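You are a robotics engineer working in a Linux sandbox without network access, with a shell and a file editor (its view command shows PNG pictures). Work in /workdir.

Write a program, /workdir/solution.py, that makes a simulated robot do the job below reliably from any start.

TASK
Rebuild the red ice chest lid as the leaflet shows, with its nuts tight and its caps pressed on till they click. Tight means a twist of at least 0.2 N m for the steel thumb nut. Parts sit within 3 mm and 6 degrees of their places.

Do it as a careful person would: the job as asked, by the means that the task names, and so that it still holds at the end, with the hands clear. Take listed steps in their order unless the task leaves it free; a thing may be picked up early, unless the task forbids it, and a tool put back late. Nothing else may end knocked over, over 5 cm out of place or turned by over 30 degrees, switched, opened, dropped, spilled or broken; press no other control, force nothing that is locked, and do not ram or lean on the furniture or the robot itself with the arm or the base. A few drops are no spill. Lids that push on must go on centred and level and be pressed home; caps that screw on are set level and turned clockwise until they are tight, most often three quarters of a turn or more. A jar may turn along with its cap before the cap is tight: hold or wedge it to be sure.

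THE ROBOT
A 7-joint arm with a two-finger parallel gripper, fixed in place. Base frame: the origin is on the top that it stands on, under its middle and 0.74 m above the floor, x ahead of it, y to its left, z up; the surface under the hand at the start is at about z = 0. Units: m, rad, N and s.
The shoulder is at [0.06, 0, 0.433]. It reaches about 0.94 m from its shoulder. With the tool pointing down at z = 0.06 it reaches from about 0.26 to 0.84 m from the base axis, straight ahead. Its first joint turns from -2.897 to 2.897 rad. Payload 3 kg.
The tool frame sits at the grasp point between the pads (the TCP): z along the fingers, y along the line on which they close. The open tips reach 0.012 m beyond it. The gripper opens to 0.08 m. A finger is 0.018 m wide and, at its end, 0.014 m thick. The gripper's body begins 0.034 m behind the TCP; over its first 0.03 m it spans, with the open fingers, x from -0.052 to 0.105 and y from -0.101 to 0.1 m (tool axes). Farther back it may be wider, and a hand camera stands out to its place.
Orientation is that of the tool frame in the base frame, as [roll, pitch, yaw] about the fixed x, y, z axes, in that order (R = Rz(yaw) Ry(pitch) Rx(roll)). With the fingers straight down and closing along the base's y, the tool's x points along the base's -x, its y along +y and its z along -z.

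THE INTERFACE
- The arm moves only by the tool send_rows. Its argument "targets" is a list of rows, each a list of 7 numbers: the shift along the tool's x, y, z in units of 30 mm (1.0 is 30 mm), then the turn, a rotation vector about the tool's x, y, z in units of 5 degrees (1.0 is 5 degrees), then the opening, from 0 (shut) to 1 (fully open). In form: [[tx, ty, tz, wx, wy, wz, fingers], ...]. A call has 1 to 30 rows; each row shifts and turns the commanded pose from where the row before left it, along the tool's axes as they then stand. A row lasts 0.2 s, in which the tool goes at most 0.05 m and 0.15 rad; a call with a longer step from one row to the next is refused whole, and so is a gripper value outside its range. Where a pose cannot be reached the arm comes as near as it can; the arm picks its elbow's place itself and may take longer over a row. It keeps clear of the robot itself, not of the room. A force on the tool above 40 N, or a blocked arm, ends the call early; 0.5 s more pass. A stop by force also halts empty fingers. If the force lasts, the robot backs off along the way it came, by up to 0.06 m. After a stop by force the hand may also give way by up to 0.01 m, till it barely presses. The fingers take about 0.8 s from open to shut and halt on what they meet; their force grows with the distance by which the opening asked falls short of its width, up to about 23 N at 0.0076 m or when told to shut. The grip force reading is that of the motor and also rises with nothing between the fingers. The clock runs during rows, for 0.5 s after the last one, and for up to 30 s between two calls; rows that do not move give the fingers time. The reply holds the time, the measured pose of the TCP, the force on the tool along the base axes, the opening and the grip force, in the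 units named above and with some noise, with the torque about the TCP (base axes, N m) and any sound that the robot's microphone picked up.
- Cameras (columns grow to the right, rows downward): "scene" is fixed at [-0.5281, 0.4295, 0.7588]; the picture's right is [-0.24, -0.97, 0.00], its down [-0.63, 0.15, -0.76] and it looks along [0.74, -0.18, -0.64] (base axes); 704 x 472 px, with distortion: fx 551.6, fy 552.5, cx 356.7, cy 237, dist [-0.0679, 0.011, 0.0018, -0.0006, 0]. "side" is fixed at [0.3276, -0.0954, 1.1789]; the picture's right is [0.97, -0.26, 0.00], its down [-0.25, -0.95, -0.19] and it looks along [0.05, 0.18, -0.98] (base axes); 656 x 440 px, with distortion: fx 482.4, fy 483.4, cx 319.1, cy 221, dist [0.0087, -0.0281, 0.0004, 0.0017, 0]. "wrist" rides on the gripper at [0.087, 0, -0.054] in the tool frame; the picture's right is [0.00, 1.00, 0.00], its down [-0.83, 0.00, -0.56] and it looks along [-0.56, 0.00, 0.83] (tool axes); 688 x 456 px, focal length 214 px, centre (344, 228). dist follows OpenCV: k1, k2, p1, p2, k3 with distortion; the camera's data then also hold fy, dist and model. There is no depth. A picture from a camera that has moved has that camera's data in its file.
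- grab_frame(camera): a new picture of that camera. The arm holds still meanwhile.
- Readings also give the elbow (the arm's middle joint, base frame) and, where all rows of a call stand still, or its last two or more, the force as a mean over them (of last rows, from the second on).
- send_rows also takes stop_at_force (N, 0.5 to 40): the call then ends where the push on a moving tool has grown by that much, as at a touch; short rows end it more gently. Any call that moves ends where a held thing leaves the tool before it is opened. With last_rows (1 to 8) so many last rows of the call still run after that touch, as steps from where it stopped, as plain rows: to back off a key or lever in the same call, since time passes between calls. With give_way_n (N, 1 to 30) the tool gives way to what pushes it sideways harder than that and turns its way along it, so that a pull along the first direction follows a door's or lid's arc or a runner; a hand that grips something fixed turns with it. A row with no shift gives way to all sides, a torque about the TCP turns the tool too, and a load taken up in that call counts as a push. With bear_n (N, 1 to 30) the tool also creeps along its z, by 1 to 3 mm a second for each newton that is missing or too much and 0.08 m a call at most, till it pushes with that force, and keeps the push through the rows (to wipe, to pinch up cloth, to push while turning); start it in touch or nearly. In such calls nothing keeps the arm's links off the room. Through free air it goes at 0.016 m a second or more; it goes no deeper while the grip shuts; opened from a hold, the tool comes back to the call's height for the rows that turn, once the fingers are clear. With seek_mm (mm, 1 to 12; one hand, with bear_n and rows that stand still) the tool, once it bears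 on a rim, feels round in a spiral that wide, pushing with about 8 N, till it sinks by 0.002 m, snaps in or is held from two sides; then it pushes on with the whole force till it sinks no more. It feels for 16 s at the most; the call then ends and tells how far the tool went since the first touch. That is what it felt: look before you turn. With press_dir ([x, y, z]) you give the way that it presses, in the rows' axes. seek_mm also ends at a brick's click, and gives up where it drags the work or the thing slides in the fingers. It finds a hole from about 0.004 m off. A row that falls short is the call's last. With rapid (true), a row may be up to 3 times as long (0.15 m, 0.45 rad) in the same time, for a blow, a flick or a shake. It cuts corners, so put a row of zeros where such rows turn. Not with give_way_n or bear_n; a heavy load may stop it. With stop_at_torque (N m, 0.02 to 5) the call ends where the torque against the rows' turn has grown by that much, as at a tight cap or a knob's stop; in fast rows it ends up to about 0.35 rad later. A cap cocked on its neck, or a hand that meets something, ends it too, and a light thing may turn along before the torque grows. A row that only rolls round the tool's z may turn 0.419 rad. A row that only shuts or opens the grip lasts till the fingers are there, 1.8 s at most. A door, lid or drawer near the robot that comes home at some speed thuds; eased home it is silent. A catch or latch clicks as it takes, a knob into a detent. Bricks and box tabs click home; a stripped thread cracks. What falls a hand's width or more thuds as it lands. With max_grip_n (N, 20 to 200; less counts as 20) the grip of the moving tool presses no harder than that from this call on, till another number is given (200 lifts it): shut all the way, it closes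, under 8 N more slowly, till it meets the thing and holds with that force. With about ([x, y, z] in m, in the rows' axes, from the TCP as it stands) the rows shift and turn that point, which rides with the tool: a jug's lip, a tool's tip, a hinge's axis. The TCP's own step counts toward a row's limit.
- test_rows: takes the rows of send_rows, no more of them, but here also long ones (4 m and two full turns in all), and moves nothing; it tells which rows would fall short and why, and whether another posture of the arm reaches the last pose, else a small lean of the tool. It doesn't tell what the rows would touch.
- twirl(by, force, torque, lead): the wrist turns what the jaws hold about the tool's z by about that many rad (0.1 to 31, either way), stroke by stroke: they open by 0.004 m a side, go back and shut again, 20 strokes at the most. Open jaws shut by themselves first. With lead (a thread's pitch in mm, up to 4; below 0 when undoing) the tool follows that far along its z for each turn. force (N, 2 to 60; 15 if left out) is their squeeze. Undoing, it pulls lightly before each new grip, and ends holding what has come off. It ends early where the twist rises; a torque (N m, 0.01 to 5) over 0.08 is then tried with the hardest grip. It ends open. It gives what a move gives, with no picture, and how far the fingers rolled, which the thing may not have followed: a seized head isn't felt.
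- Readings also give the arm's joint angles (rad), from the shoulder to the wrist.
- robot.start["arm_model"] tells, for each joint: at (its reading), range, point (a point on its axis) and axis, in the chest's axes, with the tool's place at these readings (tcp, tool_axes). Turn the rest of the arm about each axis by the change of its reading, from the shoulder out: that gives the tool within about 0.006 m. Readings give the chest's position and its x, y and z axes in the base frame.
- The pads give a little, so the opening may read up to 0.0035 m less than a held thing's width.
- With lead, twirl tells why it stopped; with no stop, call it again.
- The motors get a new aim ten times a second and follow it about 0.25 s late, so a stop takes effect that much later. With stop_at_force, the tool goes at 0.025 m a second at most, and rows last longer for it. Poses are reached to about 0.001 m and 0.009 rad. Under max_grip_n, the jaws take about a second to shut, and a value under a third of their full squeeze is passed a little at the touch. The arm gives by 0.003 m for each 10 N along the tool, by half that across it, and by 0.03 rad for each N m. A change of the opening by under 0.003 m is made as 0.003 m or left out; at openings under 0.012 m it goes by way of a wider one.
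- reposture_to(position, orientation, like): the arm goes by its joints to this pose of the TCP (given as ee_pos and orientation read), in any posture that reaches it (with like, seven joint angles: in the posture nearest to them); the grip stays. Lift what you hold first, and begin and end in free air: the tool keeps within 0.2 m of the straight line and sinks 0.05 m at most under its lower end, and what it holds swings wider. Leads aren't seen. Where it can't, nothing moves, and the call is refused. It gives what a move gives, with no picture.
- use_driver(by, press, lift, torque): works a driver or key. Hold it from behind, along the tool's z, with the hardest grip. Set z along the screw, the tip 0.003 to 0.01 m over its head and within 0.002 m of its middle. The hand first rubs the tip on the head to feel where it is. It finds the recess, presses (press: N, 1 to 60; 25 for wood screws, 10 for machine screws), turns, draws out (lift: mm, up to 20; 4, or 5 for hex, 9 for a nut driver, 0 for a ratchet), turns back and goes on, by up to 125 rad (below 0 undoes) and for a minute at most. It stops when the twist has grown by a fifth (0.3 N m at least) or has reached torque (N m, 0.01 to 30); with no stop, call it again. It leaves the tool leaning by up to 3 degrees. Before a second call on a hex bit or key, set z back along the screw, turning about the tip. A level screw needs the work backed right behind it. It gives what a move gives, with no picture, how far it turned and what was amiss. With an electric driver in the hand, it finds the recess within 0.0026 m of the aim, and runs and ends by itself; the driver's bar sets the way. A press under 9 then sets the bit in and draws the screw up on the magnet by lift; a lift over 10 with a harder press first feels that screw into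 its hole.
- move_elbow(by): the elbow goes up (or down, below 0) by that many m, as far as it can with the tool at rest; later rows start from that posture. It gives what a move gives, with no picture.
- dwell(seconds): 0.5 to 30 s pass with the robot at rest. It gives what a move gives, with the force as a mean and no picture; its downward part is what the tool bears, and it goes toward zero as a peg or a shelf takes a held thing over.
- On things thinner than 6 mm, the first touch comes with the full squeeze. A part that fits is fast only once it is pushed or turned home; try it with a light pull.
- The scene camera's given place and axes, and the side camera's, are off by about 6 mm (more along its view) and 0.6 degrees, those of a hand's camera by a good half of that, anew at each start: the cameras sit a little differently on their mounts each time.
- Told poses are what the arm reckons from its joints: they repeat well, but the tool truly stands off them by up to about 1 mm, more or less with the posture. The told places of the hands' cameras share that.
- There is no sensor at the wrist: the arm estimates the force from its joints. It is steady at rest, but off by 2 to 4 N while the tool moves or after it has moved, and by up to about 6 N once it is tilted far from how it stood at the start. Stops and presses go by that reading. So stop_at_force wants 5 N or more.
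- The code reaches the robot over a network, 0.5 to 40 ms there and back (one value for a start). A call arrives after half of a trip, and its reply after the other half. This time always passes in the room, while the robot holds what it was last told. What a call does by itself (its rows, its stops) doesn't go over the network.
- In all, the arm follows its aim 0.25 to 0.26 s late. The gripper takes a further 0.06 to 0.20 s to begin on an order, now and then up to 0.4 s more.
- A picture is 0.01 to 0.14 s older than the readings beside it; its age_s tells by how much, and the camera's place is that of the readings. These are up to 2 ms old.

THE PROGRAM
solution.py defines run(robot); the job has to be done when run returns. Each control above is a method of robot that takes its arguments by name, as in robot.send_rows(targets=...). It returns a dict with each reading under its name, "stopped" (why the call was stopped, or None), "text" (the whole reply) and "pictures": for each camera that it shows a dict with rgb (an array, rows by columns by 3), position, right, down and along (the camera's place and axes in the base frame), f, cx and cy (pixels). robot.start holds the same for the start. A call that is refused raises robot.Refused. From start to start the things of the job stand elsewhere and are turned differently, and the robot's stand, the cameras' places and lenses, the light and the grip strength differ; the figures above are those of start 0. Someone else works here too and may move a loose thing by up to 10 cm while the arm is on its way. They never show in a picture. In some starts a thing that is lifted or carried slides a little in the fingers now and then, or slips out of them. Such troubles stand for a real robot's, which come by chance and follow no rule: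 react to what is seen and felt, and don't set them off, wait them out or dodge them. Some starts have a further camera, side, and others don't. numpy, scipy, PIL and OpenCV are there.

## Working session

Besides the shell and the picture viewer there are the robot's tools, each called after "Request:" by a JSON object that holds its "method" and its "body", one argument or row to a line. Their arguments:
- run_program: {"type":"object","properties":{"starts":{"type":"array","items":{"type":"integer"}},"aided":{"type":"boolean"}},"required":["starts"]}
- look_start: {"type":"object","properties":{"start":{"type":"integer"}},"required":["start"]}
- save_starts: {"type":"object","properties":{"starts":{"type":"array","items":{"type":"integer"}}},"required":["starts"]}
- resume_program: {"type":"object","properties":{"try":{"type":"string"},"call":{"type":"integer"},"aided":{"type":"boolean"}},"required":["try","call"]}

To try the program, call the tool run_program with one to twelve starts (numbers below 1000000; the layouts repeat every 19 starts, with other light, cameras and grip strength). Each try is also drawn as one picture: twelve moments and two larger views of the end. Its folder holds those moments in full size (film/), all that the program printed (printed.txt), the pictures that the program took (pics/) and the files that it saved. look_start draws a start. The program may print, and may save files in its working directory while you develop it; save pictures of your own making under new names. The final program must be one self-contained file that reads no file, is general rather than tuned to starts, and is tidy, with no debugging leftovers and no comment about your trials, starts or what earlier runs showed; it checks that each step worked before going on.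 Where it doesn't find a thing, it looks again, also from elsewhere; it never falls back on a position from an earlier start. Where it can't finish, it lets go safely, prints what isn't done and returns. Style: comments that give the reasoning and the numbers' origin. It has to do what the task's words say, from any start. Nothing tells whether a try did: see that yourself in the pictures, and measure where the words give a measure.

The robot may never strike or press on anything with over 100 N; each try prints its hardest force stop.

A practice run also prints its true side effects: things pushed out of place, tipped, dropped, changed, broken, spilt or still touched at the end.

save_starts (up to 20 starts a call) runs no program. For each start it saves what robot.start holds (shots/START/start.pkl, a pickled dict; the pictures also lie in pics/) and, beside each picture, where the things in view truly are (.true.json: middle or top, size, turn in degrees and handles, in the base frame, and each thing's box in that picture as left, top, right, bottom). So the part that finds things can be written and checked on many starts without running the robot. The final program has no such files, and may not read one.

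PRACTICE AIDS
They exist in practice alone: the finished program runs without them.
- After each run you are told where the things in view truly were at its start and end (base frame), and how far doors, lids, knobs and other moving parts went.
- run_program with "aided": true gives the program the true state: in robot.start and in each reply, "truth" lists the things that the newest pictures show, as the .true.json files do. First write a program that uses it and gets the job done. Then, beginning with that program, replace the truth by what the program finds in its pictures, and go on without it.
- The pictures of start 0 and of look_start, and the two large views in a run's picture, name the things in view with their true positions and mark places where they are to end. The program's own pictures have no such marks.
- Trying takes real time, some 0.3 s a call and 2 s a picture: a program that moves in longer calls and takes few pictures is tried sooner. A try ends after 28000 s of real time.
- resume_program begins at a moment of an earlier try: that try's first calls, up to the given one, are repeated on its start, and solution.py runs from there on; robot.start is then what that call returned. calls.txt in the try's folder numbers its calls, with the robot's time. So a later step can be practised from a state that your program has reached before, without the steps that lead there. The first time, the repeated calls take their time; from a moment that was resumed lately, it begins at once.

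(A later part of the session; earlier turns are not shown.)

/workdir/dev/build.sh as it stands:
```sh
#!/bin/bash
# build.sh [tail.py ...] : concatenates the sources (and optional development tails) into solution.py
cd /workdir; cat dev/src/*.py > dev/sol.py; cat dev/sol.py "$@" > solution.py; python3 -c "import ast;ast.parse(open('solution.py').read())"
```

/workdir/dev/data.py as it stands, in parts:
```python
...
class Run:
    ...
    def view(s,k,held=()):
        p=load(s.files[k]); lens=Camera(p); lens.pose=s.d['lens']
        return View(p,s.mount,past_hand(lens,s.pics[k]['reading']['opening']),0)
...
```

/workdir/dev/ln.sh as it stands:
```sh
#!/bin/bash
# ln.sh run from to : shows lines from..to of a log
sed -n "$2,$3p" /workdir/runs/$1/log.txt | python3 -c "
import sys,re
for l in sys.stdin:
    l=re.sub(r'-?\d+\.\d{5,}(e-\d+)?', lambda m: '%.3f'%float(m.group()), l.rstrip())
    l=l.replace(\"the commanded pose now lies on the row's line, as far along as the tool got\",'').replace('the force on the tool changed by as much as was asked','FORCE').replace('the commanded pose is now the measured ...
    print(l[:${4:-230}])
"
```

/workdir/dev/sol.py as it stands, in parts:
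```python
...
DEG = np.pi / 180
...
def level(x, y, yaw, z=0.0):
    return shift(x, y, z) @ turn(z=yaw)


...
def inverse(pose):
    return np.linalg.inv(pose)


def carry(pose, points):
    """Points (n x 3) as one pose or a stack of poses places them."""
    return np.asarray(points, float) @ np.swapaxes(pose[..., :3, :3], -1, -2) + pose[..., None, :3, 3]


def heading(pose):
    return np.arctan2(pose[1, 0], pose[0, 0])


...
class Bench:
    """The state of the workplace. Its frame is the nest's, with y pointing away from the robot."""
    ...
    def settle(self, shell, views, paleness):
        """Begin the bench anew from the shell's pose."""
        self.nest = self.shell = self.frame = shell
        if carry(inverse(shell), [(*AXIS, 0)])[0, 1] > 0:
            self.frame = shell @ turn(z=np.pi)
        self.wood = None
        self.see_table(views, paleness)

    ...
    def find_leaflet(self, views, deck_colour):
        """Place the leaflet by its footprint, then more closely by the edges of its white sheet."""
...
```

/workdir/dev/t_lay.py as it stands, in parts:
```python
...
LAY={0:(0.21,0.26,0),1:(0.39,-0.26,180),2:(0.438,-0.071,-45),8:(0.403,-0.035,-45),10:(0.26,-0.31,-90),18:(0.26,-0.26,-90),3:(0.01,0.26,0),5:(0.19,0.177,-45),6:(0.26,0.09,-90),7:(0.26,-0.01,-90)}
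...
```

```bash
cd /workdir; cat dev/t_pick.py; cat dev/x_drag.py | cut -c1-220 | head -60; bash dev/ln.sh 022_start3 1 180 | grep -v "grab_frame\|repo" | cut -c1-420
```

```text
from t_lay import *
import sol
class R:
    class Refused(Exception): pass
LEAF={14:(-0.015,0.335,0),15:(0.023,0.317,0),0:(-0.015,0.329,0),1:(0.006,0.338,0),3:(-0.003,0.336,0),4:(0.01,0.336,0),6:(-0.067,0.316,3),9:(-0.042,0.317,0),10:(0.01,0.333,-1),17:(-0.022,0.334,0),18:(-0.005,0.331,0)}
def world(n):
    r=R(); r.start=pickle.load(open(f'/workdir/shots/{n}/start.pkl','rb')); pose=LAY[n]
    job=Job(r); b=job.bench; b.frame=b.nest=b.shell=level(pose[0],pose[1],pose[2]*DEG); b.bounds=[0.62,-0.375,0.43]
    x,y,a=LEAF.get(n,(0,0.332,0)); b.leaflet=b.frame@level(x,y,a*DEG)@shift(y=-0.0965)
    b.loose=[Part(KIND[t['name']],true_pose(t),1) for t in things(n) if t['name'] in KIND]
    X,Y=np.meshgrid(b.LINE,b.LINE); b.wood=(X<0.62)&(X>-0.8)&(Y>-0.375)&(Y<0.43)
    return job
def desc(r):
    g=r.grip; T=g.pose; a=T[:3,:3].T@g.axis
    return f"{r.part.kind} r={np.linalg.norm(r.part.pose[:2,3]-AXIS):.2f} cost={r.way.cost:.1f} price={g.price:.1f} lean={np.degrees(np.arccos(-T[2,2])):.0f} span={g.span*1e3:.0f}/{g.width*1e3:.0f} q3={r.way.posture[2]:.1f} q5={r.way.posture[4]:.1f} q6={r.way.posture[5]:.1f}"
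if __name__=='__main__':
  for n in map(int,sys.argv[1:]):
    job=world(n); b=job.bench; out=[]; t0=time.time()
    h=job.hardship(b.nest); out.append(f"hardship {h:.1f} {time.time()-t0:.0f}s")
    if h>=Hands.REGRIP:
        sol.note=lambda *w: out.append(' '.join(map(str,w))) if w[0]=='site' else None
        try:
            site=job.choose_site(); sh=Part("shell",b.shell); on=job.onward_to("shell",[site]); r=job.hands.plan_pick(sh,on); r2=job.hands.plan_pick(sh,on,b.loose); out.append(f"site {time.time()-t0:.0f}s {r and desc(r)} | {desc(r2)} lift {carry(inverse(b.shell),r2.lift.poses[:,:3,3]).round(3).tolist()}")
            area=Part("lid",site).box(0.015); out.append("clear "+str([p.kind for p in b.loose if area.distance(p.pose[:3,3])<p.shape.radius]))
            b.loose=[p for p in b.loose if area.distance(p.pose[:3,3])>=p.shape.radius]
            b.shell=site; l=b.loose; b.loose=[]; L=job.landings(); out.append(str([((inverse(b.nest)@x)[:2,3]*1e3).round().tolist() for x in L[0]])); r=job.hands.plan_pick(Part("lid",b.shell),job.onward_to("lid",*L)); out.append(desc(r))
            w=job.hands.plan_place(L[0],Part("lid",r.grip.held),r.grip,L[1]); out.append(f"landing {((inverse(b.nest)@L[0][w.choice])[:2,3]*1e3).round()} way {carry(inverse(b.nest),w.poses[:,:3,3]).round(3).tolist()}"); b.loose=l
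        except Trouble as e: out.append(str(e))
        sol.note=lambda *w: None
    t0=time.time()
    for p in job.endangered():
        r=job.hands.plan_pick(p); out.append(f"endangered {p.kind} {p.pose[:2,3].round(3)} {r and desc(r)} standgap {r and job.arm.hand_gap(r.way.poses[-1:],r.opening,[],table=False)[0]*1e3} {time.time()-t0:.0f}s")
    for seat in STEPS:
        t0=time.time(); onward=job.onward(seat)
        parts=[p for p in b.loose if p.kind==seat.kind]
        if not parts: b.mounted.append(seat); continue
        plans=[pl for p in parts if (pl:=job.hands.plan_pick(p,onward))]
        if not plans:
            p=parts[0]; pl=job.hands.plan_pick(p,onward,b.loose)
            out.append(f"!!{seat.kind}@{(inverse(b.frame)@p.pose)[:2,3].round(3)} r={np.linalg.norm(p.pose[:2,3]-AXIS):.2f} ignoring: {pl and desc(pl)} drag: {PERIOD[p.kind] and (w:=job.hands.plan_drag(p)) and (inverse(b.frame)[:3,:3]@(w.poses[3]-w.poses[1])[:3,3]).round(3)} {time.time()-t0:.0f}s"); b.loose.remove(p)
        else:
            pl=min(plans,key=lambda i:i.way.cost); b.loose.remove(pl.part)
            if pl.way.cost>3 or time.time()-t0>10: out.append(desc(pl)+f" {time.time()-t0:.0f}s")
        b.mounted.append(seat)
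    print(n,*out,sep='\n     ',flush=True)


WORLD={1: {'nest': [[-1.0, -0.0, 0.0, 0.39], [0.0, -1.0, 0.0, -0.26], [0.0, 0.0, 1.0, 0.0], [0.0, 0.0, 0.0, 1.0]], 'leaflet': [[-1.0, -0.0, 0.0, 0.384], [0.0, -1.0, 0.0, -0.5015], [0.0, 0.0, 1.0, 0.0], [0.0, 0.0, 0.0, 1.

def tru(robot,kind,near):
    ts=[t for t in robot.truth or [] if kind.split()[0] in t["name"]]
    if ts:
        t=min(ts,key=lambda t:np.linalg.norm(np.array(t["centre"])-near)); return t["centre"],t["yaw"],t["tilt"]

def setup(robot):
    job=Job(robot); robot.job=job; b=job.bench
    T=robot.start["truth"]
    def miss(n): return sum(min(np.linalg.norm(np.array(p)[:2,3]-t["centre"][:2]) for k,p in WORLD[n]["loose"]) for t in T if "foam" in t["name"] or "nut" in t["name"])
    n=min(WORLD,key=miss); note("layout",n)
    job.eyes.find_shell(); b.leaflet=np.array(WORLD[n]["leaflet"]); b.loose=[Part(k,np.array(p),1) for k,p in WORLD[n]["loose"]]
    X,Y=np.meshgrid(b.LINE,b.LINE); b.wood=(X<0.62)&(X>-0.8)&(Y>-0.375)&(Y<0.43); b.bounds=[0.62,-0.375,0.43]
    return n,job

def test_drag(robot,job,p):
    w=job.hands.plan_drag(p); before=p.pose
    note("DRAG",p.kind,p.pose[:2,3],w and (w.poses[1][:3,2],(w.poses[3]-w.poses[1])[:2,3]/MM))
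    if not w: return
    try:
        job.hands.drag(p,w); job.eyes.snap()
        note("DRAGGED",p.kind,"expected",p.box().frame[:3,3]/MM,heading(p.pose)/DEG,"truth",tru(robot,p.kind,p.pose[:3,3]))
    except Trouble as e:
        note("FAILED",e); job.hands.back_out()

def run(robot):
    robot=Logged(robot); n,job=setup(robot); b,H,arm=job.bench,job.hands,job.arm
    if n in (1,2,13,9,12):
        for p in list(b.loose):
            r=H.plan_pick(p,ignoring=b.loose)
            if r is None or (n==9 and p.kind=="nut" and r.grip.price>2):
                if r:
                    try:
                        H.take(lambda:H.plan_pick(p)); H.put_aside(); note("PICKED AND PUT")
                    except Trouble as e: note("FAILED",e); H.back_out()
                else: test_drag(robot,job,p)
    if n==4:
        for kind in ("short foam","hinge","latch","nut","cap","liner"):
            test_drag(robot,job,next(p for p in b.loose if p.kind==kind))
    if n==1:
        for name,pos,yaw,way in (("back",(0.36,0.30,0.2),0,(0,0.04,0)),("right",(0.47,-0.15,0.2),90,(0.07,0,0))):
            pose=b.frame@shift(*pos)@attitude(yaw); q,c=arm.postures([[pose]],arm.opening,b.obstacles())
            note("WALL",name,c)
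            if np.isfinite(c[0]):
                arm.travel(pose,q[0]); arm.set_fingers(0.02)
                s=arm.move(shift(*b.frame[:3,:3]@way)@pose,step=0.004,stop_at_force=7)
                note("WALL",name,s,(inverse(b.frame)@arm.pose)[:3,3]/MM); arm.move(pose)
    if n==13:
        for name,pos,yaw,way in (("back",(0.36,0.29,0.1),0,(0,0.07,0)),):
            pose=b.frame@shift(*pos)@attitude(yaw,0,0); q,c=arm.postures([[pose]],arm.opening,b.obstacles())
            note("WALL",name,c)
    if n==7:
        site=job.choose_site(); area=site.box(0.015); b.reserved.append(area)
        H.clear([],[p for p in b.loose if area.distance(p.pose[:3,3])<p.shape.radius]); job.mount(site)
        job.mount(STEPS[4])
        def screw(goal):
            H.hold(None); op=0.032; start=arm.aim
# study 0.97 276
# study 0.94 214
# study 0.92 243
# study 0.96 193
# study 0.92 246
# survey 13 [('liner',[-0.285,0.201],0.7),('short foam',[-0.208,0.419],0.89),('long foam',[0.36,0.506],0.87),('short foam',[0.042,0.427],0.76),('short foam',[0.158,0.444],0.62),('hinge',[0.339,0.244],0.84),('hinge',[0.463,0.202],0
# hardship long foam 1.3
# hardship short foam 0.9
# hardship short foam 1.0
# hardship long foam 1.4
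# hardship hinge 0.6
# hardship hinge 0.2
# hardship latch 8.0
# site [ 0.42 -0.05] -90.000
# hardship long foam 0.1
# hardship short foam 0.1
# hardship short foam 0.1
# hardship long foam 0.1
# hardship hinge 0.3
# hardship hinge 0.3
# hardship latch 0.2
# hardship nut 0.3
# hardship nut 0.3
# hardship nut 0.3
# hardship liner 0.1
# hardship cap 0.1
# hardship cap 0.1
# hardship cap 0.1
# hardship cap 0.1
43 t114 rows [0,0,0,0,0,0,64.0,1] -> [0.4839,0.1502,0.2395] F [-0.23,0.31,0.98] T [0.16,-0.14,-0.01] op 0.064 0.2
# inspect [('hinge',0.89,178),('hinge',0.34,72),('latch',0.3,56),('latch',0.54,103)] [-0.26 -0.61  0.  ]
46 t117 rows [0.2,0.6,40,0,0,0.9,64.0,2] -> [0.3377,0.2433,0.0483] F [-1.1,0.3,2.8] T [0.12,-0.24,0.09] op 0.064 0.1
47 t119 rows [0,0,35.0,0,0,0,64.0,2] 6 -> [0.338,0.2437,0.0134] F [-0.8,0,2.8] T [0.24,-0.06,0.08] op 0.064 0.2
# last look 0.8 133 [-0.21  0.06  0.  ]
49 t121 rows [0,0,0,0,0,0,0,1] 200 -> [0.3379,0.2437,0.0134] F [-0.78,-0.07,2.95] T [0.21,-0.1,0.1] op 0.049 42.3
50 t122 rows [0,0,-50,0,0,0,0,3] -> [0.3378,0.2441,0.0636] F [-1.2,-0.3,-0.7] T [0.17,-0.27,0.05] op 0.049 42.0
   inhand [ 1.7 -0.1  0.2] yaw -0.5 tilt 0
   inhand [0.9 0.  0.1] yaw 0.0 tilt 0
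52 t126 rows [0,0,35.0,0,0,0,0,2] -> [0.4283,0.4208,0.0288] F [-1.3,-0.6,1.1] T [0.29,-0.3,-0.04] op 0.049 42.5
   inhand [ 1.7 -0.1  0.4] yaw 0.1 tilt 0
53 t127 rows [0,0,16.0,0,0,0,0,6] 6 -> [0.428,0.4205,0.0134] F [-1.3,-0.5,5.1] T [0.24,-0.2,0.08] op 0.049 41.9
   inhand [ 1.8 -0.5 -0. ] yaw 0.1 tilt 0
54 t128 rows [0,0,0,0,0,0,56.0,1] -> [0.428,0.4208,0.0124] F [-1.67,-0.72,6.37] T [0.26,-0.16,-0.03] op 0.056 0.0 <<stops so far: 1,the hardest at 40 N | stopped in row 1: the force on the tool passed its limit at 40 N (the readin
   inhand [ 2.  -0.3 -1. ] yaw 0.1 tilt 0
55 t129 rows [0,0,-51.0,0,0,0,56.0,3] -> [0.4279,0.42,0.0637] F [-1.0,-0.2,0.3] T [0.1,-0.26,-0.11] op 0.056 0.0 <<stops so far: 1,the hardest at 40 N>>
56 t130 rows [0,0,0,0,0,0,64.0,1] -> [0.4279,0.42,0.0635] F [-1.12,-0.04,0.38] T [0.07,-0.28,-0.11] op 0.064 0.0 <<stops so far: 1,the hardest at 40 N>>
# inspect [('hinge',0.92,183),('hinge',0.31,64),('latch',0.29,54),('latch',0.57,109)] [-0.1  -1.16  0.  ]
59 t135 rows [1.0,0.5,40,0,0,-0.3,64.0,2] -> [0.4626,0.2017,0.0484] F [-1.4,0.2,1.5] T [0.17,-0.28,0.05] op 0.064 0.0 <<stops so far: 1,the hardest at 40 N>>
60 t136 rows [0,0,35.0,0,0,0,64.0,2] 6 -> [0.4628,0.2016,0.0139] F [-1.7,-0.3,3.5] T [0.12,-0.26,-0.09] op 0.064 0.1 <<stops so far: 1,the hardest at 40 N>>
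# last look 0.74 125 [-0.13  0.31  0.  ]
62 t138 rows [0,0,0,0,0,0,0,1] 200 -> [0.4628,0.2015,0.0139] F [-1.74,-0.31,3.64] T [0.12,-0.26,-0.09] op 0.0488 42.4 <<stops so far: 1,the hardest at 40 N>>
63 t139 rows [0,0,-50,0,0,0,0,3] -> [0.4627,0.2018,0.0641] F [-0.8,0.1,0.0] T [0.23,-0.1,-0.09] op 0.0488 41.3 <<stops so far: 1,the hardest at 40 N>>
   inhand [1.5 0.1 0.2] yaw 0.4 tilt 0
   inhand [1.4 0.1 0.6] yaw 0.2 tilt 0
65 t142 rows [0.1,0,35.0,0,0,0,0,2] -> [0.4591,0,0.0286] F [-1.4,0.1,2.7] T [0.1,-0.16,0.04] op 0.0488 41.2 <<stops so far: 1,the hardest at 40 N>>
   inhand [ 1.2  0.1 -0.3] yaw 0.1 tilt 0
66 t144 rows [0,0,16.0,0,0,0,0,6] 6 -> [0.4598,0.0004,0.0139] F [-1.4,-1.2,2.8] T [0.37,-0.23,0.07] op 0.0488 41.6 <<stops so far: 1,the hardest at 40 N | stopped in row 6: FORCE; >>
   inhand [ 1.6 -0.2 -0. ] yaw 0.1 tilt 0
67 t145 rows [0,0,0,0,0,0,56.0,1] -> [0.4589,0.001,0.0139] F [-1.71,-0.03,2.21] T [0.26,-0.2,0.03] op 0.0556 0.1 <<stops so far: 1,the hardest at 40 N>>
   inhand [ 1.2 -0.1 -0. ] yaw 0.1 tilt 0
68 t146 rows [-0.2,0,-50,0,0,0,56.0,3] -> [0.4589,0.0012,0.0644] F [-3.0,0.5,0.1] T [0.08,-0.44,-0.05] op 0.0556 0.0 <<stops so far: 1,the hardest at 40 N>>
69 t148 rows [0,0,0,0,0,0,31.5,1] -> [0.459,0.0012,0.0642] F [-3.04,0.47,0.22] T [0.09,-0.45,-0.05] op 0.0317 0.0 <<stops so far: 1,the hardest at 40 N>>
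# inspect [('cap',0.79,41),('nut',0.27,26)] [0.68 0.95 0.  ]
72 t152 rows [1.1,-0.5,40,0,0,0,31.5,2] -> [0.3043,0.0734,0.0565] F [-1.1,1.0,2.8] T [0.06,-0.23,-0.09] op 0.0317 0.1 <<stops so far: 1,the hardest at 40 N>>
73 t154 rows [0,0,35.0,0,0,0,31.5,2] 6 -> [0.3039,0.0729,0.0206] F [-1.6,0.1,1.9] T [0.16,-0.27,0.08] op 0.0317 0.1 <<stops so far: 1,the hardest at 40 N>>
74 t155 rows [0,0,0,0,0,0,0,1] 200 -> [0.3038,0.0729,0.0206] F [-1.53,0.35,2.05] T [0.14,-0.27,0.07] op 0.0166 42.1 <<stops so far: 1,the hardest at 40 N>>
75 t156 rows [0,0,-50,0,0,0,0,3] -> [0.3042,0.0736,0.0711] F [-1.2,-0.1,1.3] T [0.2,-0.23,-0.1] op 0.0166 41.5 <<stops so far: 1,the hardest at 40 N>>
   inhand [-0.2 -0.4  0. ] yaw -69.8 tilt 0
77 t162 rows [142.8,-9.5,-12.7,11.4,2.0,119.6,0,22] -> [0.3692,-0.0006,0.0712] F [-0.5,1.8,0.4] T [0,-0.12,-0.08] op 0.0166 41.9 <<stops so far: 1,the hardest at 40 N>>
   inhand [0.2 0.2 0.1] yaw -69.1 tilt 0
78 t163 rows [0,0,35.0,0,0,0,0,2] -> [0.3691,-0.0006,0.0356] F [-1.7,0.2,2.5] T [0.09,-0.23,-0.02] op 0.0166 42.3 <<stops so far: 1,the hardest at 40 N>>
   inhand [0.2 0.1 0.5] yaw -69.2 tilt 0
79 t165 rows [0,0,16.0,0,0,0,0,6] 6 -> [0.3689,-0.0001,0.0207] F [-0.8,1.0,2.6] T [0.12,-0.15,-0.09] op 0.0166 41.9 <<stops so far: 1,the hardest at 40 N | stopped in row 6: FORCE; >>
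   inhand [-0.3 -0.1 -0.4] yaw -69.7 tilt 0
80 t166 rows [0,0,0,0,0,0,23.5,1] -> [0.369,-0.0002,0.0207] F [-1.03,1.05,2.12] T [0.11,-0.14,-0.09] op 0.0237 0.1 <<stops so far: 1,the hardest at 40 N>>
   inhand [-0.4  0.  -0.4] yaw -69.7 tilt 0
81 t167 rows [0,0,-49.9,0,0,0,23.5,3] -> [0.3693,-0.0001,0.0701] F [-0.4,1.2,-0.5] T [0.11,-0.04,-0.05] op 0.0237 0.0 <<stops so far: 1,the hardest at 40 N>>
82 t168 rows [0,0,0,0,0,0,31.5,1] -> [0.3694,0,0.0698] F [-0.56,1.19,-0.37] T [0.11,-0.04,-0.04] op 0.0316 0.1 <<stops so far: 1,the hardest at 40 N>>
# inspect [('cap',0.96,50),('nut',0.32,31)] [ 0.63 -0.19  0.  ]
85 t171 rows [0,-0.7,40,0,0,0,31.5,2] -> [0.3537,0.1641,0.0564] F [-0.7,0.1,2.4] T [0.14,-0.11,0.06] op 0.0316 0.1 <<stops so far: 1,the hardest at 40 N>>
86 t173 rows [0,0,35.0,0,0,0,31.5,2] 6 -> [0.3543,0.1639,0.0212] F [-1.3,0.5,2.8] T [0.1,-0.18,0.0] op 0.0316 0.1 <<stops so far: 1,the hardest at 40 N>>
87 t174 rows [0,0,0,0,0,0,0,1] 200 -> [0.3543,0.1639,0.0212] F [-1.48,0.42,2.76] T [0.14,-0.21,0.0] op 0.0166 41.8 <<stops so far: 1,the hardest at 40 N>>
88 t175 rows [0,0,-50,0,0,0,0,3] -> [0.3536,0.1638,0.0712] F [-0.5,-0.3,-0.2] T [0.15,-0.08,-0.06] op 0.0166 41.9 <<stops so far: 1,the hardest at 40 N>>
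   inhand [-0.4 -0.3 -0.5] yaw -68.7 tilt 0
   inhand [0.3 0.2 0.1] yaw -67.9 tilt 0
90 t178 rows [0,0,35.0,0,0,0,0,2] -> [0.3696,-0.0597,0.0368] F [-0.6,0.3,3.4] T [0.03,-0.12,-0.06] op 0.0166 42.5 <<stops so far: 1,the hardest at 40 N>>
   inhand [0.5 0.2 0.1] yaw -67.9 tilt 0
91 t180 rows [0,0,16.0,0,0,0,0,6] 6 -> [0.3695,-0.0595,0.021] F [-0.8,0.2,2.6] T [0.16,-0.17,0.12] op 0.0166 41.6 <<stops so far: 1,the hardest at 40 N | stopped in row 6: FORCE; >>
   inhand [ 0.6 -0.  -0.7] yaw -67.9 tilt 0
92 t181 rows [0,0,0,0,0,0,23.5,1] -> [0.3695,-0.0595,0.021] F [-0.91,0.09,2.41] T [0.18,-0.16,0.12] op 0.0237 0.0 <<stops so far: 1,the hardest at 40 N>>
   inhand [ 0.6 -0.  -0.7] yaw -67.9 tilt 0
93 t182 rows [0,0,-50.2,0,0,0,23.5,3] -> [0.3682,-0.0601,0.0714] F [0,0.1,1.0] T [0.16,-0.03,-0.06] op 0.0237 0.1 <<stops so far: 1,the hardest at 40 N>>
94 t186 rows [0,0,0,0,0,0,55.0,1] -> [0.3685,-0.0601,0.0712] F [-0.16,0.2,1.16] T [0.18,-0.01,-0.07] op 0.0546 0.0 <<stops so far: 1,the hardest at 40 N>>
# inspect [('short foam',0.81,50),('long foam',0.66,53)] [0.05 0.62 0.  ]
99 t194 rows [0.4,0.9,40.2,1.2,0,-2.0,55.0,2] -> [0.0235,0.4072,0.0622] F [-0.3,0.1,6.4] T [-0.12,0.1,-0.1] op 0.0546 0.0 <<stops so far: 1,the hardest at 40 N>>
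100 t196 rows [0,0,35.0,0,0,0,55.0,2] 6 -> [0.035,0.4196,0.0319] F [0.5,-0.5,5.2] T [0.02,0.08,-0.04] op 0.0546 0.0 <<stops so far: 1,the hardest at 40 N>>
# last look 0.59 40 [0.49 0.47 0.  ]
102 t198 rows [0,0,0,0,0,0,0,1] 22 -> [0.0345,0.4194,0.0324] F [0.15,-0.4,6.47] T [-0.02,0.03,-0.07] op 0.0254 19.1 <<stops so far: 1,the hardest at 40 N>>
103 t199 rows [25.0,0,-43.3,0,0,0,0,3] -> [0.0349,0.4195,0.0823] F [0.2,1.2,2.8] T [-0.16,0.08,-0.19] op 0.0247 19.8 <<stops so far: 1,the hardest at 40 N>>
   inhand [54.4 73.1 89.3] yaw -65.1 tilt 0
   inhand [ 64.4  -3.3 118.5] yaw -65.1 tilt 0
   inhand [-11.2 229.2  75. ] yaw -77.9 tilt 0
   inhand [153.7 228.7 147.3] yaw -78.0 tilt 0
107 t209 rows [-17.6,0,30.3,0,0,0,0,2] -> [0.4654,0.5194,0.0483] F [-1.8,0.1,0.8] T [0.22,-0.29,0.24] op 0.0247 19.7 <<stops so far: 1,the hardest at 40 N>>
   inhand [171.9 228.4 118.6] yaw -77.9 tilt 0
108 t211 rows [-8.0,0,13.8,0,0,0,0,6] 6 -> [0.4657,0.5195,0.0327] F [-1.4,0.8,4.5] T [0.15,-0.34,0.39] op 0.0247 19.1 <<stops so far: 1,the hardest at 40 N>>
   inhand [179.9 228.9 104.7] yaw -77.9 tilt 0
109 t212 rows [0,0,0,0,0,0,47.0,1] -> [0.4649,0.5187,0.0315] F [-1.94,1.03,2.34] T [0.13,-0.46,0.43] op 0.0467 0.0 <<stops so far: 1,the hardest at 40 N>>
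   inhand [179.5 228.7 103.1] yaw -77.9 tilt 0
110 t213 rows [25.6,0,-44.1,0,0,0,47.0,3] -> [0.4654,0.5191,0.0827] F [-0.8,0.1,-0.9] T [0.11,-0.15,0.06] op 0.0467 0.1 <<stops so far: 1,the hardest at 40 N>>
##  no shell can be reached; trying again
111 t216 rows [0,0,0,0,0,0,80,1] -> [0.4653,0.519,0.0825] F [-0.99,0.09,-1.25] T [0.11,-0.18,0.06] op 0.0797 0.0 <<stops so far: 1,the hardest at 40 N>>
```

```bash
cd /workdir; bash dev/ln.sh 022_start5 1 145 900 | grep "#" ; bash dev/ln.sh 022_start6 1 830 1200 | grep "#" | grep -v "turns\|down\|pressed"
```

```text
# study 0.91 241
# study 0.93 256
# study 0.96 210
# study 0.98 199
# study 0.98 246
# survey 14 [('liner',[-0.01,0.311],0.78),('long foam',[0.264,0.306],0.87),('short foam',[0.196,0.419],0.87),('long foam',[0.377,0.25],0.82),('short foam',[0.31,-0.005],0.81),('hinge',[0.439,-0.175],0.79),('latch',[0.443,0.137],0.76),('hinge',[0.292,-0.097],0.56),('nut',[0.372,0.092],0.82),('nut',[0.172,-0.056],0.81),('cap',[0.563,0.074],0.71),('cap',[0.391,-0.094],0.7),('cap',[0.477,0.072],0.64),('cap',[0.378,-0.033],0.6),('nut',[0.433,-0.026],0.51)]
# hardship long foam 2.4
# hardship short foam 2.3
# hardship short foam 2.1
# hardship long foam 1.0
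# hardship hinge 0.5
# hardship hinge 0.7
# hardship latch 8.0
# site [0.42 0.16] 90.000
# hardship long foam 0.2
# hardship short foam 0.2
# hardship short foam 0.2
# hardship long foam 0.2
# hardship hinge 0.2
# hardship hinge 0.1
# hardship latch 0.2
# hardship nut 0.4
# hardship nut 0.4
# hardship nut 0.4
# hardship liner 0.2
# hardship cap 0.2
# hardship cap 0.2
# hardship cap 0.2
# hardship cap 0.2
# inspect [('cap',0.9,47),('nut',0.41,40)] [0.49 0.2  0.  ]
# inspect [('nut',0.74,73),('cap',0.29,15)] [1.32 0.96 0.  ]
# inspect [('long foam',0.97,93),('short foam',0.76,59)] [ 1.57 -0.77  0.  ]
# last look 1.0 96 [0.27 0.12 0.  ]
##  no shell can be reached; trying again
# study 1.0 286
# study 0.99 266
# study 1.0 261
# study 1.0 234
# study 0.99 252
# survey 13 [('liner',[0.251,0.369],0.8),('long foam',[0.415,0.126],0.87),('short foam',[0.409,0.234],0.85),('long foam',[0.415,0.006],0.83),('short foam',[0.424,-0.1],0.76),('latch',[0.568,-0.262],0.84),('hinge',[0.326,-0.213],0.78),('hinge',[0.456,-0.272],0.72),('hinge',[0.665,0.354],0.46),('latch',[0.617,0.364],0.46),('hinge',[0.483,0.338],0.44),('nut',[0.138,-0.281],0.77),('cap',[0.31,-0.135],0.76),('cap',[0.356,-0.099],0.74),('cap',[0.266,-0.119],0.67),('cap',[0.23,-0.237],0.67),('nut',[0.194,-0.121],0.61),('cap',[-0.119,0.167],0.46),('cap',[0.587,0.32],0.43)]
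# hardship long foam 0.7
# hardship short foam 1.0
# hardship short foam 1.1
# hardship long foam 1.1
# hardship hinge 0.1
# hardship hinge 0.6
# hardship latch 2.8
# hardship nut 0.5
# hardship nut 1.0
# hardship nut 8.0
# site [-0.36 -0.27] 180.0
# hardship long foam 0.2
# hardship short foam 0.2
# hardship short foam 0.2
# hardship long foam 0.2
# hardship hinge 0.7
# hardship hinge 0.4
# hardship latch 0.3
# hardship nut 0.4
# hardship nut 0.4
# hardship nut 0.4
# hardship liner 0.1
# hardship cap 0.3
# hardship cap 0.5
# hardship cap 0.3
# hardship cap 0.1
# inspect [('liner',0.65,106)] [-2.25  0.78  0.  ]
# last look 0.58 53 [-1.32  0.15  0.  ]
# shell 0.94 250 [-0.64 -0.07 -0.01  0.45] [0.07 0.08 0.09 0.84]
# follow 0.92 492 [-0.54  0.03] 0.155
# ===== long foam cpu 38
# inspect [('long foam',0.95,91),('short foam',0.73,57)] [0.28 1.21 0.  ]
# last look 0.86 73 [-0.08  0.29  0.  ]
# shell 0.98 188 [-0.94  0.    0.09 -2.02] [0.1  0.11 0.09 1.03]
# verify long foam 0.95 70 [-0.63 -1.18] 0.080
# TRUTH long foam block [ 0.14  0.06 15.  ] 90.0 0 [0.008,0.038]
# ===== short foam cpu 39
# inspect [('short foam',0.87,68),('long foam',0.45,43)] [-0.41 -1.24  0.  ]
# last look 0.63 42 [ 0.65 -0.07  0.  ]
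# shell 0.96 96 [-0.08  0.45 -0.11 -0.8 ] [0.1  0.31 0.12 1.66]
# verify short foam 0.96 47 [-1.76  0.18] 0.139
# TRUTH short foam block [ 0.14 -0.19 15.  ] 90.0 0 [0.008,0.038]
# ===== short foam cpu 40
# inspect [('short foam',0.97,76),('long foam',0.54,52)] [0.24 0.19 0.  ]
# last look 0.72 48 [ 0.59 -0.05  0.  ]
# shell 1.0 88 [-0.09  0.71  0.08 -0.58] [0.1  0.32 0.11 1.49]
# verify short foam 0.9 44 [-0.29 -0.63] -1.027
# TRUTH short foam block [ 1.14 -0.44 15.  ] 89.0 0 [0.008,0.038]
# ===== long foam cpu 43
# inspect [('long foam',0.98,94),('short foam',0.74,58)] [0.52 1.07 0.  ]
# last look 1.0 84 [-0.2   0.74  0.  ]
# shell 0.96 92 [-0.66 -0.38 -0.32  3.97] [0.11 0.16 0.14 1.22]
# verify long foam 0.82 61 [-1.2   0.39] 0.069
# TRUTH long foam block [-0.85  1.32 15.  ] 90.0 0 [0.008,0.038]
# ===== hinge cpu 44
# inspect [('hinge',0.92,183),('hinge',0.33,70),('latch',0.36,66),('latch',0.52,99)] [-1.    0.19  0.  ]
# last look 0.87 151 [-0.26 -0.1   0.  ]
# shell 0.94 60 [-0.04 -0.1   0.16  0.03] [0.44 0.26 0.39 2.13]
# verify hinge 0.82 161 [-0.53 -0.15] -0.049
# TRUTH hinge leaf [0.   9.05 6.  ] 90.0 0 [0.026,0.038]
# ===== hinge cpu 50
# inspect [('hinge',0.81,168),('hinge',0.4,82),('latch',0.34,65),('latch',0.63,116)] [1.62 1.12 0.  ]
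# last look 0.76 145 [ 1.01 -0.19  0.  ]
# shell 0.97 87 [ 0.43 -0.23 -0.02  0.7 ] [0.23 0.26 0.15 2.3 ]
# verify hinge 0.8 167 [-0.59 -0.73] -0.368
# TRUTH hinge leaf [0.01 9.33 6.  ] 90.0 0 [0.026,0.038]
# ===== latch cpu 52
# inspect [('latch',0.8,147),('hinge',0.3,60),('hinge',0.42,86),('latch',0.41,77)] [ 0.18 -0.08  0.  ]
# last look 0.79 142 [ 0.16 -0.4   0.  ]
# shell 0.94 104 [-0.55 -0.25 -0.12  0.64] [0.16 0.2  0.14 1.61]
# verify latch 0.83 152 [-0.89  0.08] 0.291
# TRUTH latch catch [  0.27 -11.31   8.  ] 91.0 0 [0.026,0.041]
# ===== nut cpu 58
# inspect [('nut',0.74,71),('cap',0.33,17)] [1.57 0.83 0.  ]
# shell 1.0 56 [ 0.09 -0.3   0.08  0.5 ] [0.16 0.46 0.25 2.62]
# room -130.000 160.000
# turned 0.78 21 -0.217
# turned 0.9 18 0.358
# turned 0.76 28 -0.242
# turned 0.86 37 -0.144
# turned 0.98 57 -0.231
# turned 1.0 54 -0.290
# turned 1.0 45 -0.203
# turned 1.0 47 -0.192
# turned 1.0 47 -0.349
# turned 0.98 49 -0.372
# turned 0.96 45 -0.388
# turned 1.0 47 -0.319
# turned 0.82 32 -0.340
# turned 0.95 35 -0.804
# turned 0.95 35 -0.767
# turned 0.98 42 -0.746
# turned 0.98 44 -0.316
# turned 0.95 41 -0.304
# turned 0.95 38 -0.333
# turned 0.95 37 -0.212
# turned 0.93 41 -0.253
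# turned 0.95 40 -0.363
# turned 0.93 40 -0.363
# turned 0.95 41 -3.158
# follow 0.86 177 [ 0.73 -0.08] 0.101
# verify nut 0.44 79 [-0.02 -0.72] -0.000
# verify nut 0.48 88 [-0.01 -0.66] -0.000
# TRUTH steel thumb nut [0.6  0.05 9.  ] 134.0 0 [0.034,0.052]
# ===== nut cpu 64
# inspect [('nut',0.91,82),('cap',0.4,20)] [-0.64  0.57  0.  ]
# inspect [('nut',0.79,77)] [-0.02 -0.1   0.  ]
# shell 1.0 61 [ 0.51  0.28 -0.01 -0.27] [0.25 0.5  0.22 2.92]
# room -190.0 100.000
# turned 0.96 45 -0.745
# turned 0.91 41 -0.725
# turned 0.95 35 -0.812
# turned 0.97 36 -0.809
# turned 0.95 39 -0.668
# turned 0.96 46 -0.821
# turned 1.0 48 -0.815
# turned 1.0 41 -0.814
# turned 1.0 39 -0.813
# turned 1.0 47 -0.616
# turned 0.96 43 -0.591
# turned 0.88 46 -0.620
# turned 0.92 56 -0.650
# turned 0.82 40 -0.652
# turned? 0.17 10
# turned 0.87 20 -1.223
# turned 0.85 22 -0.635
# turned 0.91 31 -0.689
# turned 1.0 36 -0.727
# turned 1.0 36 -0.675
# turned 1.0 37 -0.665
# turned 1.0 40 -0.621
# turned 0.95 39 -0.636
# turned 0.95 41 -0.611
# turned 0.93 40 -0.851
# turned 0.95 41 -5.941
# follow 0.98 216 [-0.18 -0.49] -0.039
# verify nut 0.57 115 [0.03 0.01] 0.000
# TRUTH steel thumb nut [0.47 0.54 9.  ] 115.0 0 [0.034,0.052]
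# ===== nut cpu 71
# inspect [('cap',0.98,50),('nut',0.42,41)] [-0.04 -0.45  0.  ]
# inspect [('cap',0.8,41),('nut',0.29,28)] [0.58 0.23 0.  ]
# inspect [('cap',0.87,45),('nut',0.43,42)] [-0.2 -1.6  0. ]
# inspect [('cap',0.92,48),('nut',0.44,43)] [ 0.78 -0.63  0.  ]
##  no nut can be reached; trying again
# search [-0.12  0.17  0.  ] 3 []
##  no nut can be reached; trying again
# search [0.59 0.32 0.  ] 3 []
##  no nut was found; trying again
```

```bash
cd /workdir; bash dev/ln.sh 022_start6 826 990 900 | grep "#" ; sed -n '/^54 t128/p' runs/022_start3/log.txt; cat dev/t_lay.py dev/t_leaf.py | cut -c1-260
```

```text
##  no nut was found; trying again
# survey 10 [('liner',[-0.044,-0.327],0.74),('latch',[0.481,0.336],0.43),('cap',[0.23,-0.235],0.6),('cap',[0.356,-0.099],0.58),('cap',[0.266,-0.119],0.54),('cap',[0.31,-0.135],0.51),('cap',[-0.119,0.167],0.49),('cap',[0.525,0.364],0.45)]
# inspect [('cap',0.88,46),('nut',0.32,31)] [-0.22 -0.14  0.  ]
# inspect [('cap',0.88,46),('nut',0.32,31)] [ 0.84 -1.29  0.  ]
# inspect [('cap',0.8,41),('nut',0.33,32)] [-0.15 -1.09  0.  ]
# inspect [('cap',0.81,42),('nut',0.27,27)] [ 1.24 -0.42  0.  ]
##  no nut can be reached; trying again
# search [-0.12  0.17  0.  ] 3 []
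##  no nut can be reached; trying again
# search [0.52 0.36 0.  ] 3 [('latch',[0.483,0.336],0.46),('latch',[0.647,0.342],0.44),('cap',[0.627,0.362],0.47)]
##  no nut can be reached; trying again
# search [0.63 0.36 0.  ] 3 []
##  no nut was found; trying again
# survey 10 [('liner',[-0.044,-0.327],0.77),('latch',[0.481,0.336],0.43),('cap',[0.23,-0.235],0.67),('cap',[0.356,-0.097],0.56),('cap',[0.266,-0.117],0.54),('cap',[0.308,-0.135],0.53),('cap',[-0.119,0.167],0.46),('cap',[0.525,0.364],0.44)]
# inspect [('cap',0.92,47),('nut',0.39,38)] [-0.22 -2.3   0.  ]
# inspect [('cap',0.96,50),('nut',0.38,37)] [ 0.8  -1.15  0.  ]
# inspect [('cap',0.9,47),('nut',0.38,37)] [ 1.87 -0.82  0.  ]
# inspect [('cap',0.87,45),('nut',0.34,33)] [ 1.17 -2.69  0.  ]
##  no nut can be reached; trying again
# search [-0.12  0.17  0.  ] 3 []
##  no nut can be reached; trying again
# search [0.52 0.36 0.  ] 3 [('latch',[0.483,0.336],0.46),('latch',[0.653,0.342],0.44),('cap',[0.635,0.362],0.49)]
##  no nut can be reached; trying again
54 t128 send_rows [0.0, 0.0, 0.0, 0.0, 0.0, 0.0, 56.0, 1] -> [0.428, 0.4208, 0.0124] F [-1.67, -0.72, 6.37] T [0.26, -0.16, -0.03] op 0.056 0.0 <<stops so far: 1, the hardest at 40 N | stopped in row 1: the force on the tool passed its limit at 40 N (the readings are from after the stop); the commanded pose is now the measured one>>
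from data import *
import json
LAY={0:(0.21,0.26,0),1:(0.39,-0.26,180),2:(0.438,-0.071,-45),8:(0.403,-0.035,-45),10:(0.26,-0.31,-90),18:(0.26,-0.26,-90),3:(0.01,0.26,0),5:(0.19,0.177,-45),6:(0.26,0.09,-90),7:(0.26,-0.01,-90)}
for a,bs in {0:(9,12,16),1:(4,),2:(11,13,14,15),10:(17,)}.items():
    for b in bs: LAY[b]=LAY[a]
def things(n):
    T={}
    for f in glob.glob(f'/workdir/shots/{n}/pics/*.true.json'):
        d=json.load(open(f))
        for t in (d if isinstance(d,list) else d['things']): T[(t['name'],tuple(t['centre']))]=t
    return list(T.values())
if __name__=='__main__':
    ims=[]
    for n in range(19):
        S=level(*LAY[n][:2],LAY[n][2]*DEG); im=np.full((330,440,3),255,np.uint8)
        def px(P): 
            q=carry(inverse(S),P); return np.c_[(q[:,0]+0.47)*400,(0.45-q[:,1])*400].astype(np.int32)
        def poly(box,c,t=1): cv2.polylines(im,[cv2.convexHull(px(box.corners()))],True,c,t)
        poly(PLATE,(0,0,0),2); poly(Box(SHELL_SIZE*(-1,-1,0),SHELL_SIZE,S),(0,0,200),2); poly(Box((-0.39,-0.375,0),(0.62,0.43,0),S),(150,150,150))
        for r in (0.2,0.77): cv2.circle(im,tuple(px([(0.06,0,0)])[0].tolist()),int(r*400),(0,160,0))
        names=[]
        for t in things(n):
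            s=np.array(t['size'])/2; c={'long foam block':(255,120,0),'short foam block':(255,200,0),'steel thumb nut':(0,150,255),'press cap':(200,0,200)}.get(t['name'],(60,60,60))
            if t['name'] not in KIND and t['name'] not in('lid shell','lid leaflet'): names.append((t['name'],carry(inverse(S),[t['centre']])[0,:2].round(2).tolist())); c=(0,0,255)
            poly(Box(-s,s,level(*t['centre'][:2],t['yaw']*DEG)),c,2 if t['name'] in KIND else 1)
        print(n,sum(t['name'] in KIND for t in things(n)),names)
        cv2.putText(im,str(n),(5,25),0,0.9,(0,0,0),2); ims.append(im)
    ims.append(ims[0]*0+255)
    cv2.imwrite('/tmp/lay.png',np.vstack([np.hstack(ims[i:i+4]) for i in range(0,20,4)]))
from t_lay import *
import os
found={}
def add(n,ts):
    for t in ts or []:
        if t['name'] in('lid leaflet','lid shell'): found.setdefault((n%19,t['name']),set()).add((tuple(t['centre'][:2]),t['yaw']))
for n in range(19): add(n,things(n))
for r in sorted(glob.glob('/workdir/runs/*')):
    n=int(r.split('start')[1])
    if os.path.exists(r+'/state.pkl'):
        for p in pickle.load(open(r+'/state.pkl','rb'))['pics'][:25]: add(n,p['truth'])
    if os.path.exists(r+'/survey.pkl'):
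        for p,tr,op,pose in pickle.load(open(r+'/survey.pkl','rb'))['log']: add(n,tr)
for (n,name),v in sorted(found.items()):
    S=level(*LAY[n][:2],LAY[n][2]*DEG)
    print(n,name,[(carry(inverse(S),[(*c,0)])[0,:2].round(3).tolist(),y-LAY[n][2]) for c,y in v])
```

```bash
cd /workdir/dev; bash build.sh; cat > t_leaf2.py <<'EOF'
from t_lay import *
import sol
for name in sys.argv[1:]:
    R=Run(name); n=int(name.split('start')[1])%19
    log=open(R.dir+'/log.txt').read()
    k=int(log.split('# survey ')[1].split()[0])
    views=[R.view(i) for i in range(k)]
    S=level(*LAY[n][:2],LAY[n][2]*DEG)
    b=Bench(); pal=np.log(R.deck[0]/R.deck[1]); b.settle(S,views,pal)
    tl=[t for p in R.pics for t in p['truth'] or [] if t['name']=='lid leaflet']
    tl=tl and (carry(inverse(b.frame),[tl[0]['centre']])[0].round(3)-(0,0.0965,0),tl[0]['yaw']-LAY[n][2])
    out=[]
    for m in range(7,k+1,2):
        f=b.find_leaflet(views[:m],R.deck); P=inverse(b.frame)@f.pose
        out.append((m,(P[:2,3]*1e3).round().tolist(),round(heading(P)/DEG,1),round(f.merit,2),b.leaflet is not None)); b.leaflet=None
    print(name,tl and (tl[0]*1e3,tl[1]),np.round(b.bounds,3),out)
EOF
python3 t_leaf2.py 022_start{1,2,3,5,6,7,9,10,11,12,13,15}
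```

```text
022_start1 (array([  6. , 241.5, 133. ]), 0.0) [ 0.61 -0.64  0.43] [(7, [-2.0, 248.0], np.float64(0.3), 0.85, True), (9, [-2.0, 248.0], np.float64(0.3), 0.81, True), (11, [-2.0, 248.0], np.float64(0.2), 0.68, True), (13, [-2.0, 248.0], np.float64(0.2), 0.68, True), (15, [3.0, 244.0], np.float64(-1.1), 0.34, True), (17, [3.0, 244.0], np.float64(-1.1), 0.34, True), (19, [4.0, 244.0], np.float64(-1.2), 0.36, True)]
022_start2 (array([  0. , 235.5, 133. ]), 0.0) [ 0.61 -0.38  0.43] [(7, [8.0, 241.0], np.float64(0.0), 0.59, True), (9, [38.0, 241.0], np.float64(0.1), 0.45, True), (11, [-1.0, 240.0], np.float64(-0.1), 0.49, True), (13, [-0.0, 237.0], np.float64(0.1), 0.4, True)]
022_start3 (array([ -3. , 239.5, 133. ]), 0.0) [ 0.61 -0.37  0.43] [(7, [267.0, 437.0], np.float64(-0.3), 0.47, False), (9, [-341.0, 242.0], np.float64(0.6), 0.38, False), (11, [-341.0, 242.0], np.float64(0.6), 0.38, False), (13, [-341.0, 242.0], np.float64(0.6), 0.38, False)]
022_start5 (array([  1. , 235.5, 133. ]), 0.0) [ 0.61 -0.39  0.43] [(7, [336.0, 433.0], np.float64(-0.0), 0.59, False), (9, [-5.0, 237.0], np.float64(0.0), 0.49, True), (11, [-5.0, 237.0], np.float64(0.0), 0.49, True), (13, [2.0, 236.0], np.float64(-1.2), 0.4, True)]
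022_start6 (array([-67. , 219.5, 133. ]), 3.0) [ 0.61 -0.39  0.43] [(7, [-2.0, 228.0], np.float64(2.2), 0.35, True), (9, [-2.0, 228.0], np.float64(2.2), 0.35, True), (11, [12.0, 230.0], np.float64(2.6), 0.46, True), (13, [-70.0, 226.0], np.float64(2.6), 0.42, True)]
022_start7 (array([  0. , 235.5, 133. ]), 0.0) [ 0.61 -0.41  0.43] [(7, [-4.0, 241.0], np.float64(-1.0), 0.34, True), (9, [-4.0, 241.0], np.float64(-1.0), 0.34, True), (11, [-3.0, 240.0], np.float64(-1.1), 0.36, True), (13, [-3.0, 240.0], np.float64(-1.1), 0.36, True)]
022_start9 (array([-42. , 220.5, 133. ]), 0.0) [ 0.61 -0.39  0.43] [(7, [-47.0, 226.0], np.float64(-0.3), 0.46, True), (9, [-45.0, 226.0], np.float64(-0.9), 0.38, True), (11, [-47.0, 226.0], np.float64(-0.3), 0.32, True), (13, [-43.0, 222.0], np.float64(-0.6), 0.55, True)]
022_start10 (array([ 10. , 236.5, 133. ]), -1.0) [ 0.62 -0.39  0.43] [(7, [-1.0, 245.0], np.float64(-0.4), 0.64, True), (9, [1.0, 244.0], np.float64(-0.1), 0.49, True), (11, [5.0, 241.0], np.float64(-1.8), 0.34, True), (13, [7.0, 241.0], np.float64(-1.9), 0.33, True)]
022_start11 (array([  0. , 235.5, 133. ]), 0.0) [ 0.62 -0.39  0.43] [(7, [-9.0, 242.0], np.float64(0.3), 0.65, True), (9, [-9.0, 242.0], np.float64(0.4), 0.57, True), (11, [-9.0, 242.0], np.float64(0.4), 0.55, True), (13, [1.0, 238.0], np.float64(-0.6), 0.38, True), (15, [1.0, 238.0], np.float64(-0.6), 0.38, True)]
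022_start12 (array([  0. , 235.5, 133. ]), 0.0) [ 0.61 -0.38  0.43] [(7, [-3.0, 241.0], np.float64(-0.9), 0.59, True), (9, [-2.0, 240.0], np.float64(-1.0), 0.52, True), (11, [0.0, 239.0], np.float64(-1.4), 0.4, True), (13, [0.0, 237.0], np.float64(-0.1), 0.43, True)]
022_start13 (array([  0. , 235.5, 133. ]), 0.0) [ 0.61 -0.38  0.43] [(7, [-4.0, 242.0], np.float64(-0.9), 0.81, True), (9, [2.0, 236.0], np.float64(-0.5), 0.44, True), (11, [3.0, 239.0], np.float64(0.2), 0.26, False)]
022_start15 (array([ 23. , 220.5, 133. ]), 0.0) [ 0.61 -0.41  0.43] [(7, [246.0, 227.0], np.float64(0.3), 0.45, False), (9, [23.0, 226.0], np.float64(0.4), 0.48, True), (11, [23.0, 224.0], np.float64(1.0), 0.46, True), (13, [23.0, 224.0], np.float64(1.0), 0.48, True)]
```

```bash
cd /workdir/dev; cat > t_leaf3.py <<'EOF'
from t_lay import *
rows=[]
for name,ks in (('022_start6',range(0,13)),('022_start3',range(0,13))):
    R=Run(name); ims=[cv2.resize(R.view(k).rgb.astype(np.uint8),(344,228),interpolation=cv2.INTER_AREA) for k in ks][:12]
    rows+= [np.hstack(ims[i:i+4]) for i in (0,4,8)]
cv2.imwrite('/tmp/a.png',np.vstack(rows)[...,::-1])
EOF
python3 t_leaf3.py
```

```text
(no output)
```

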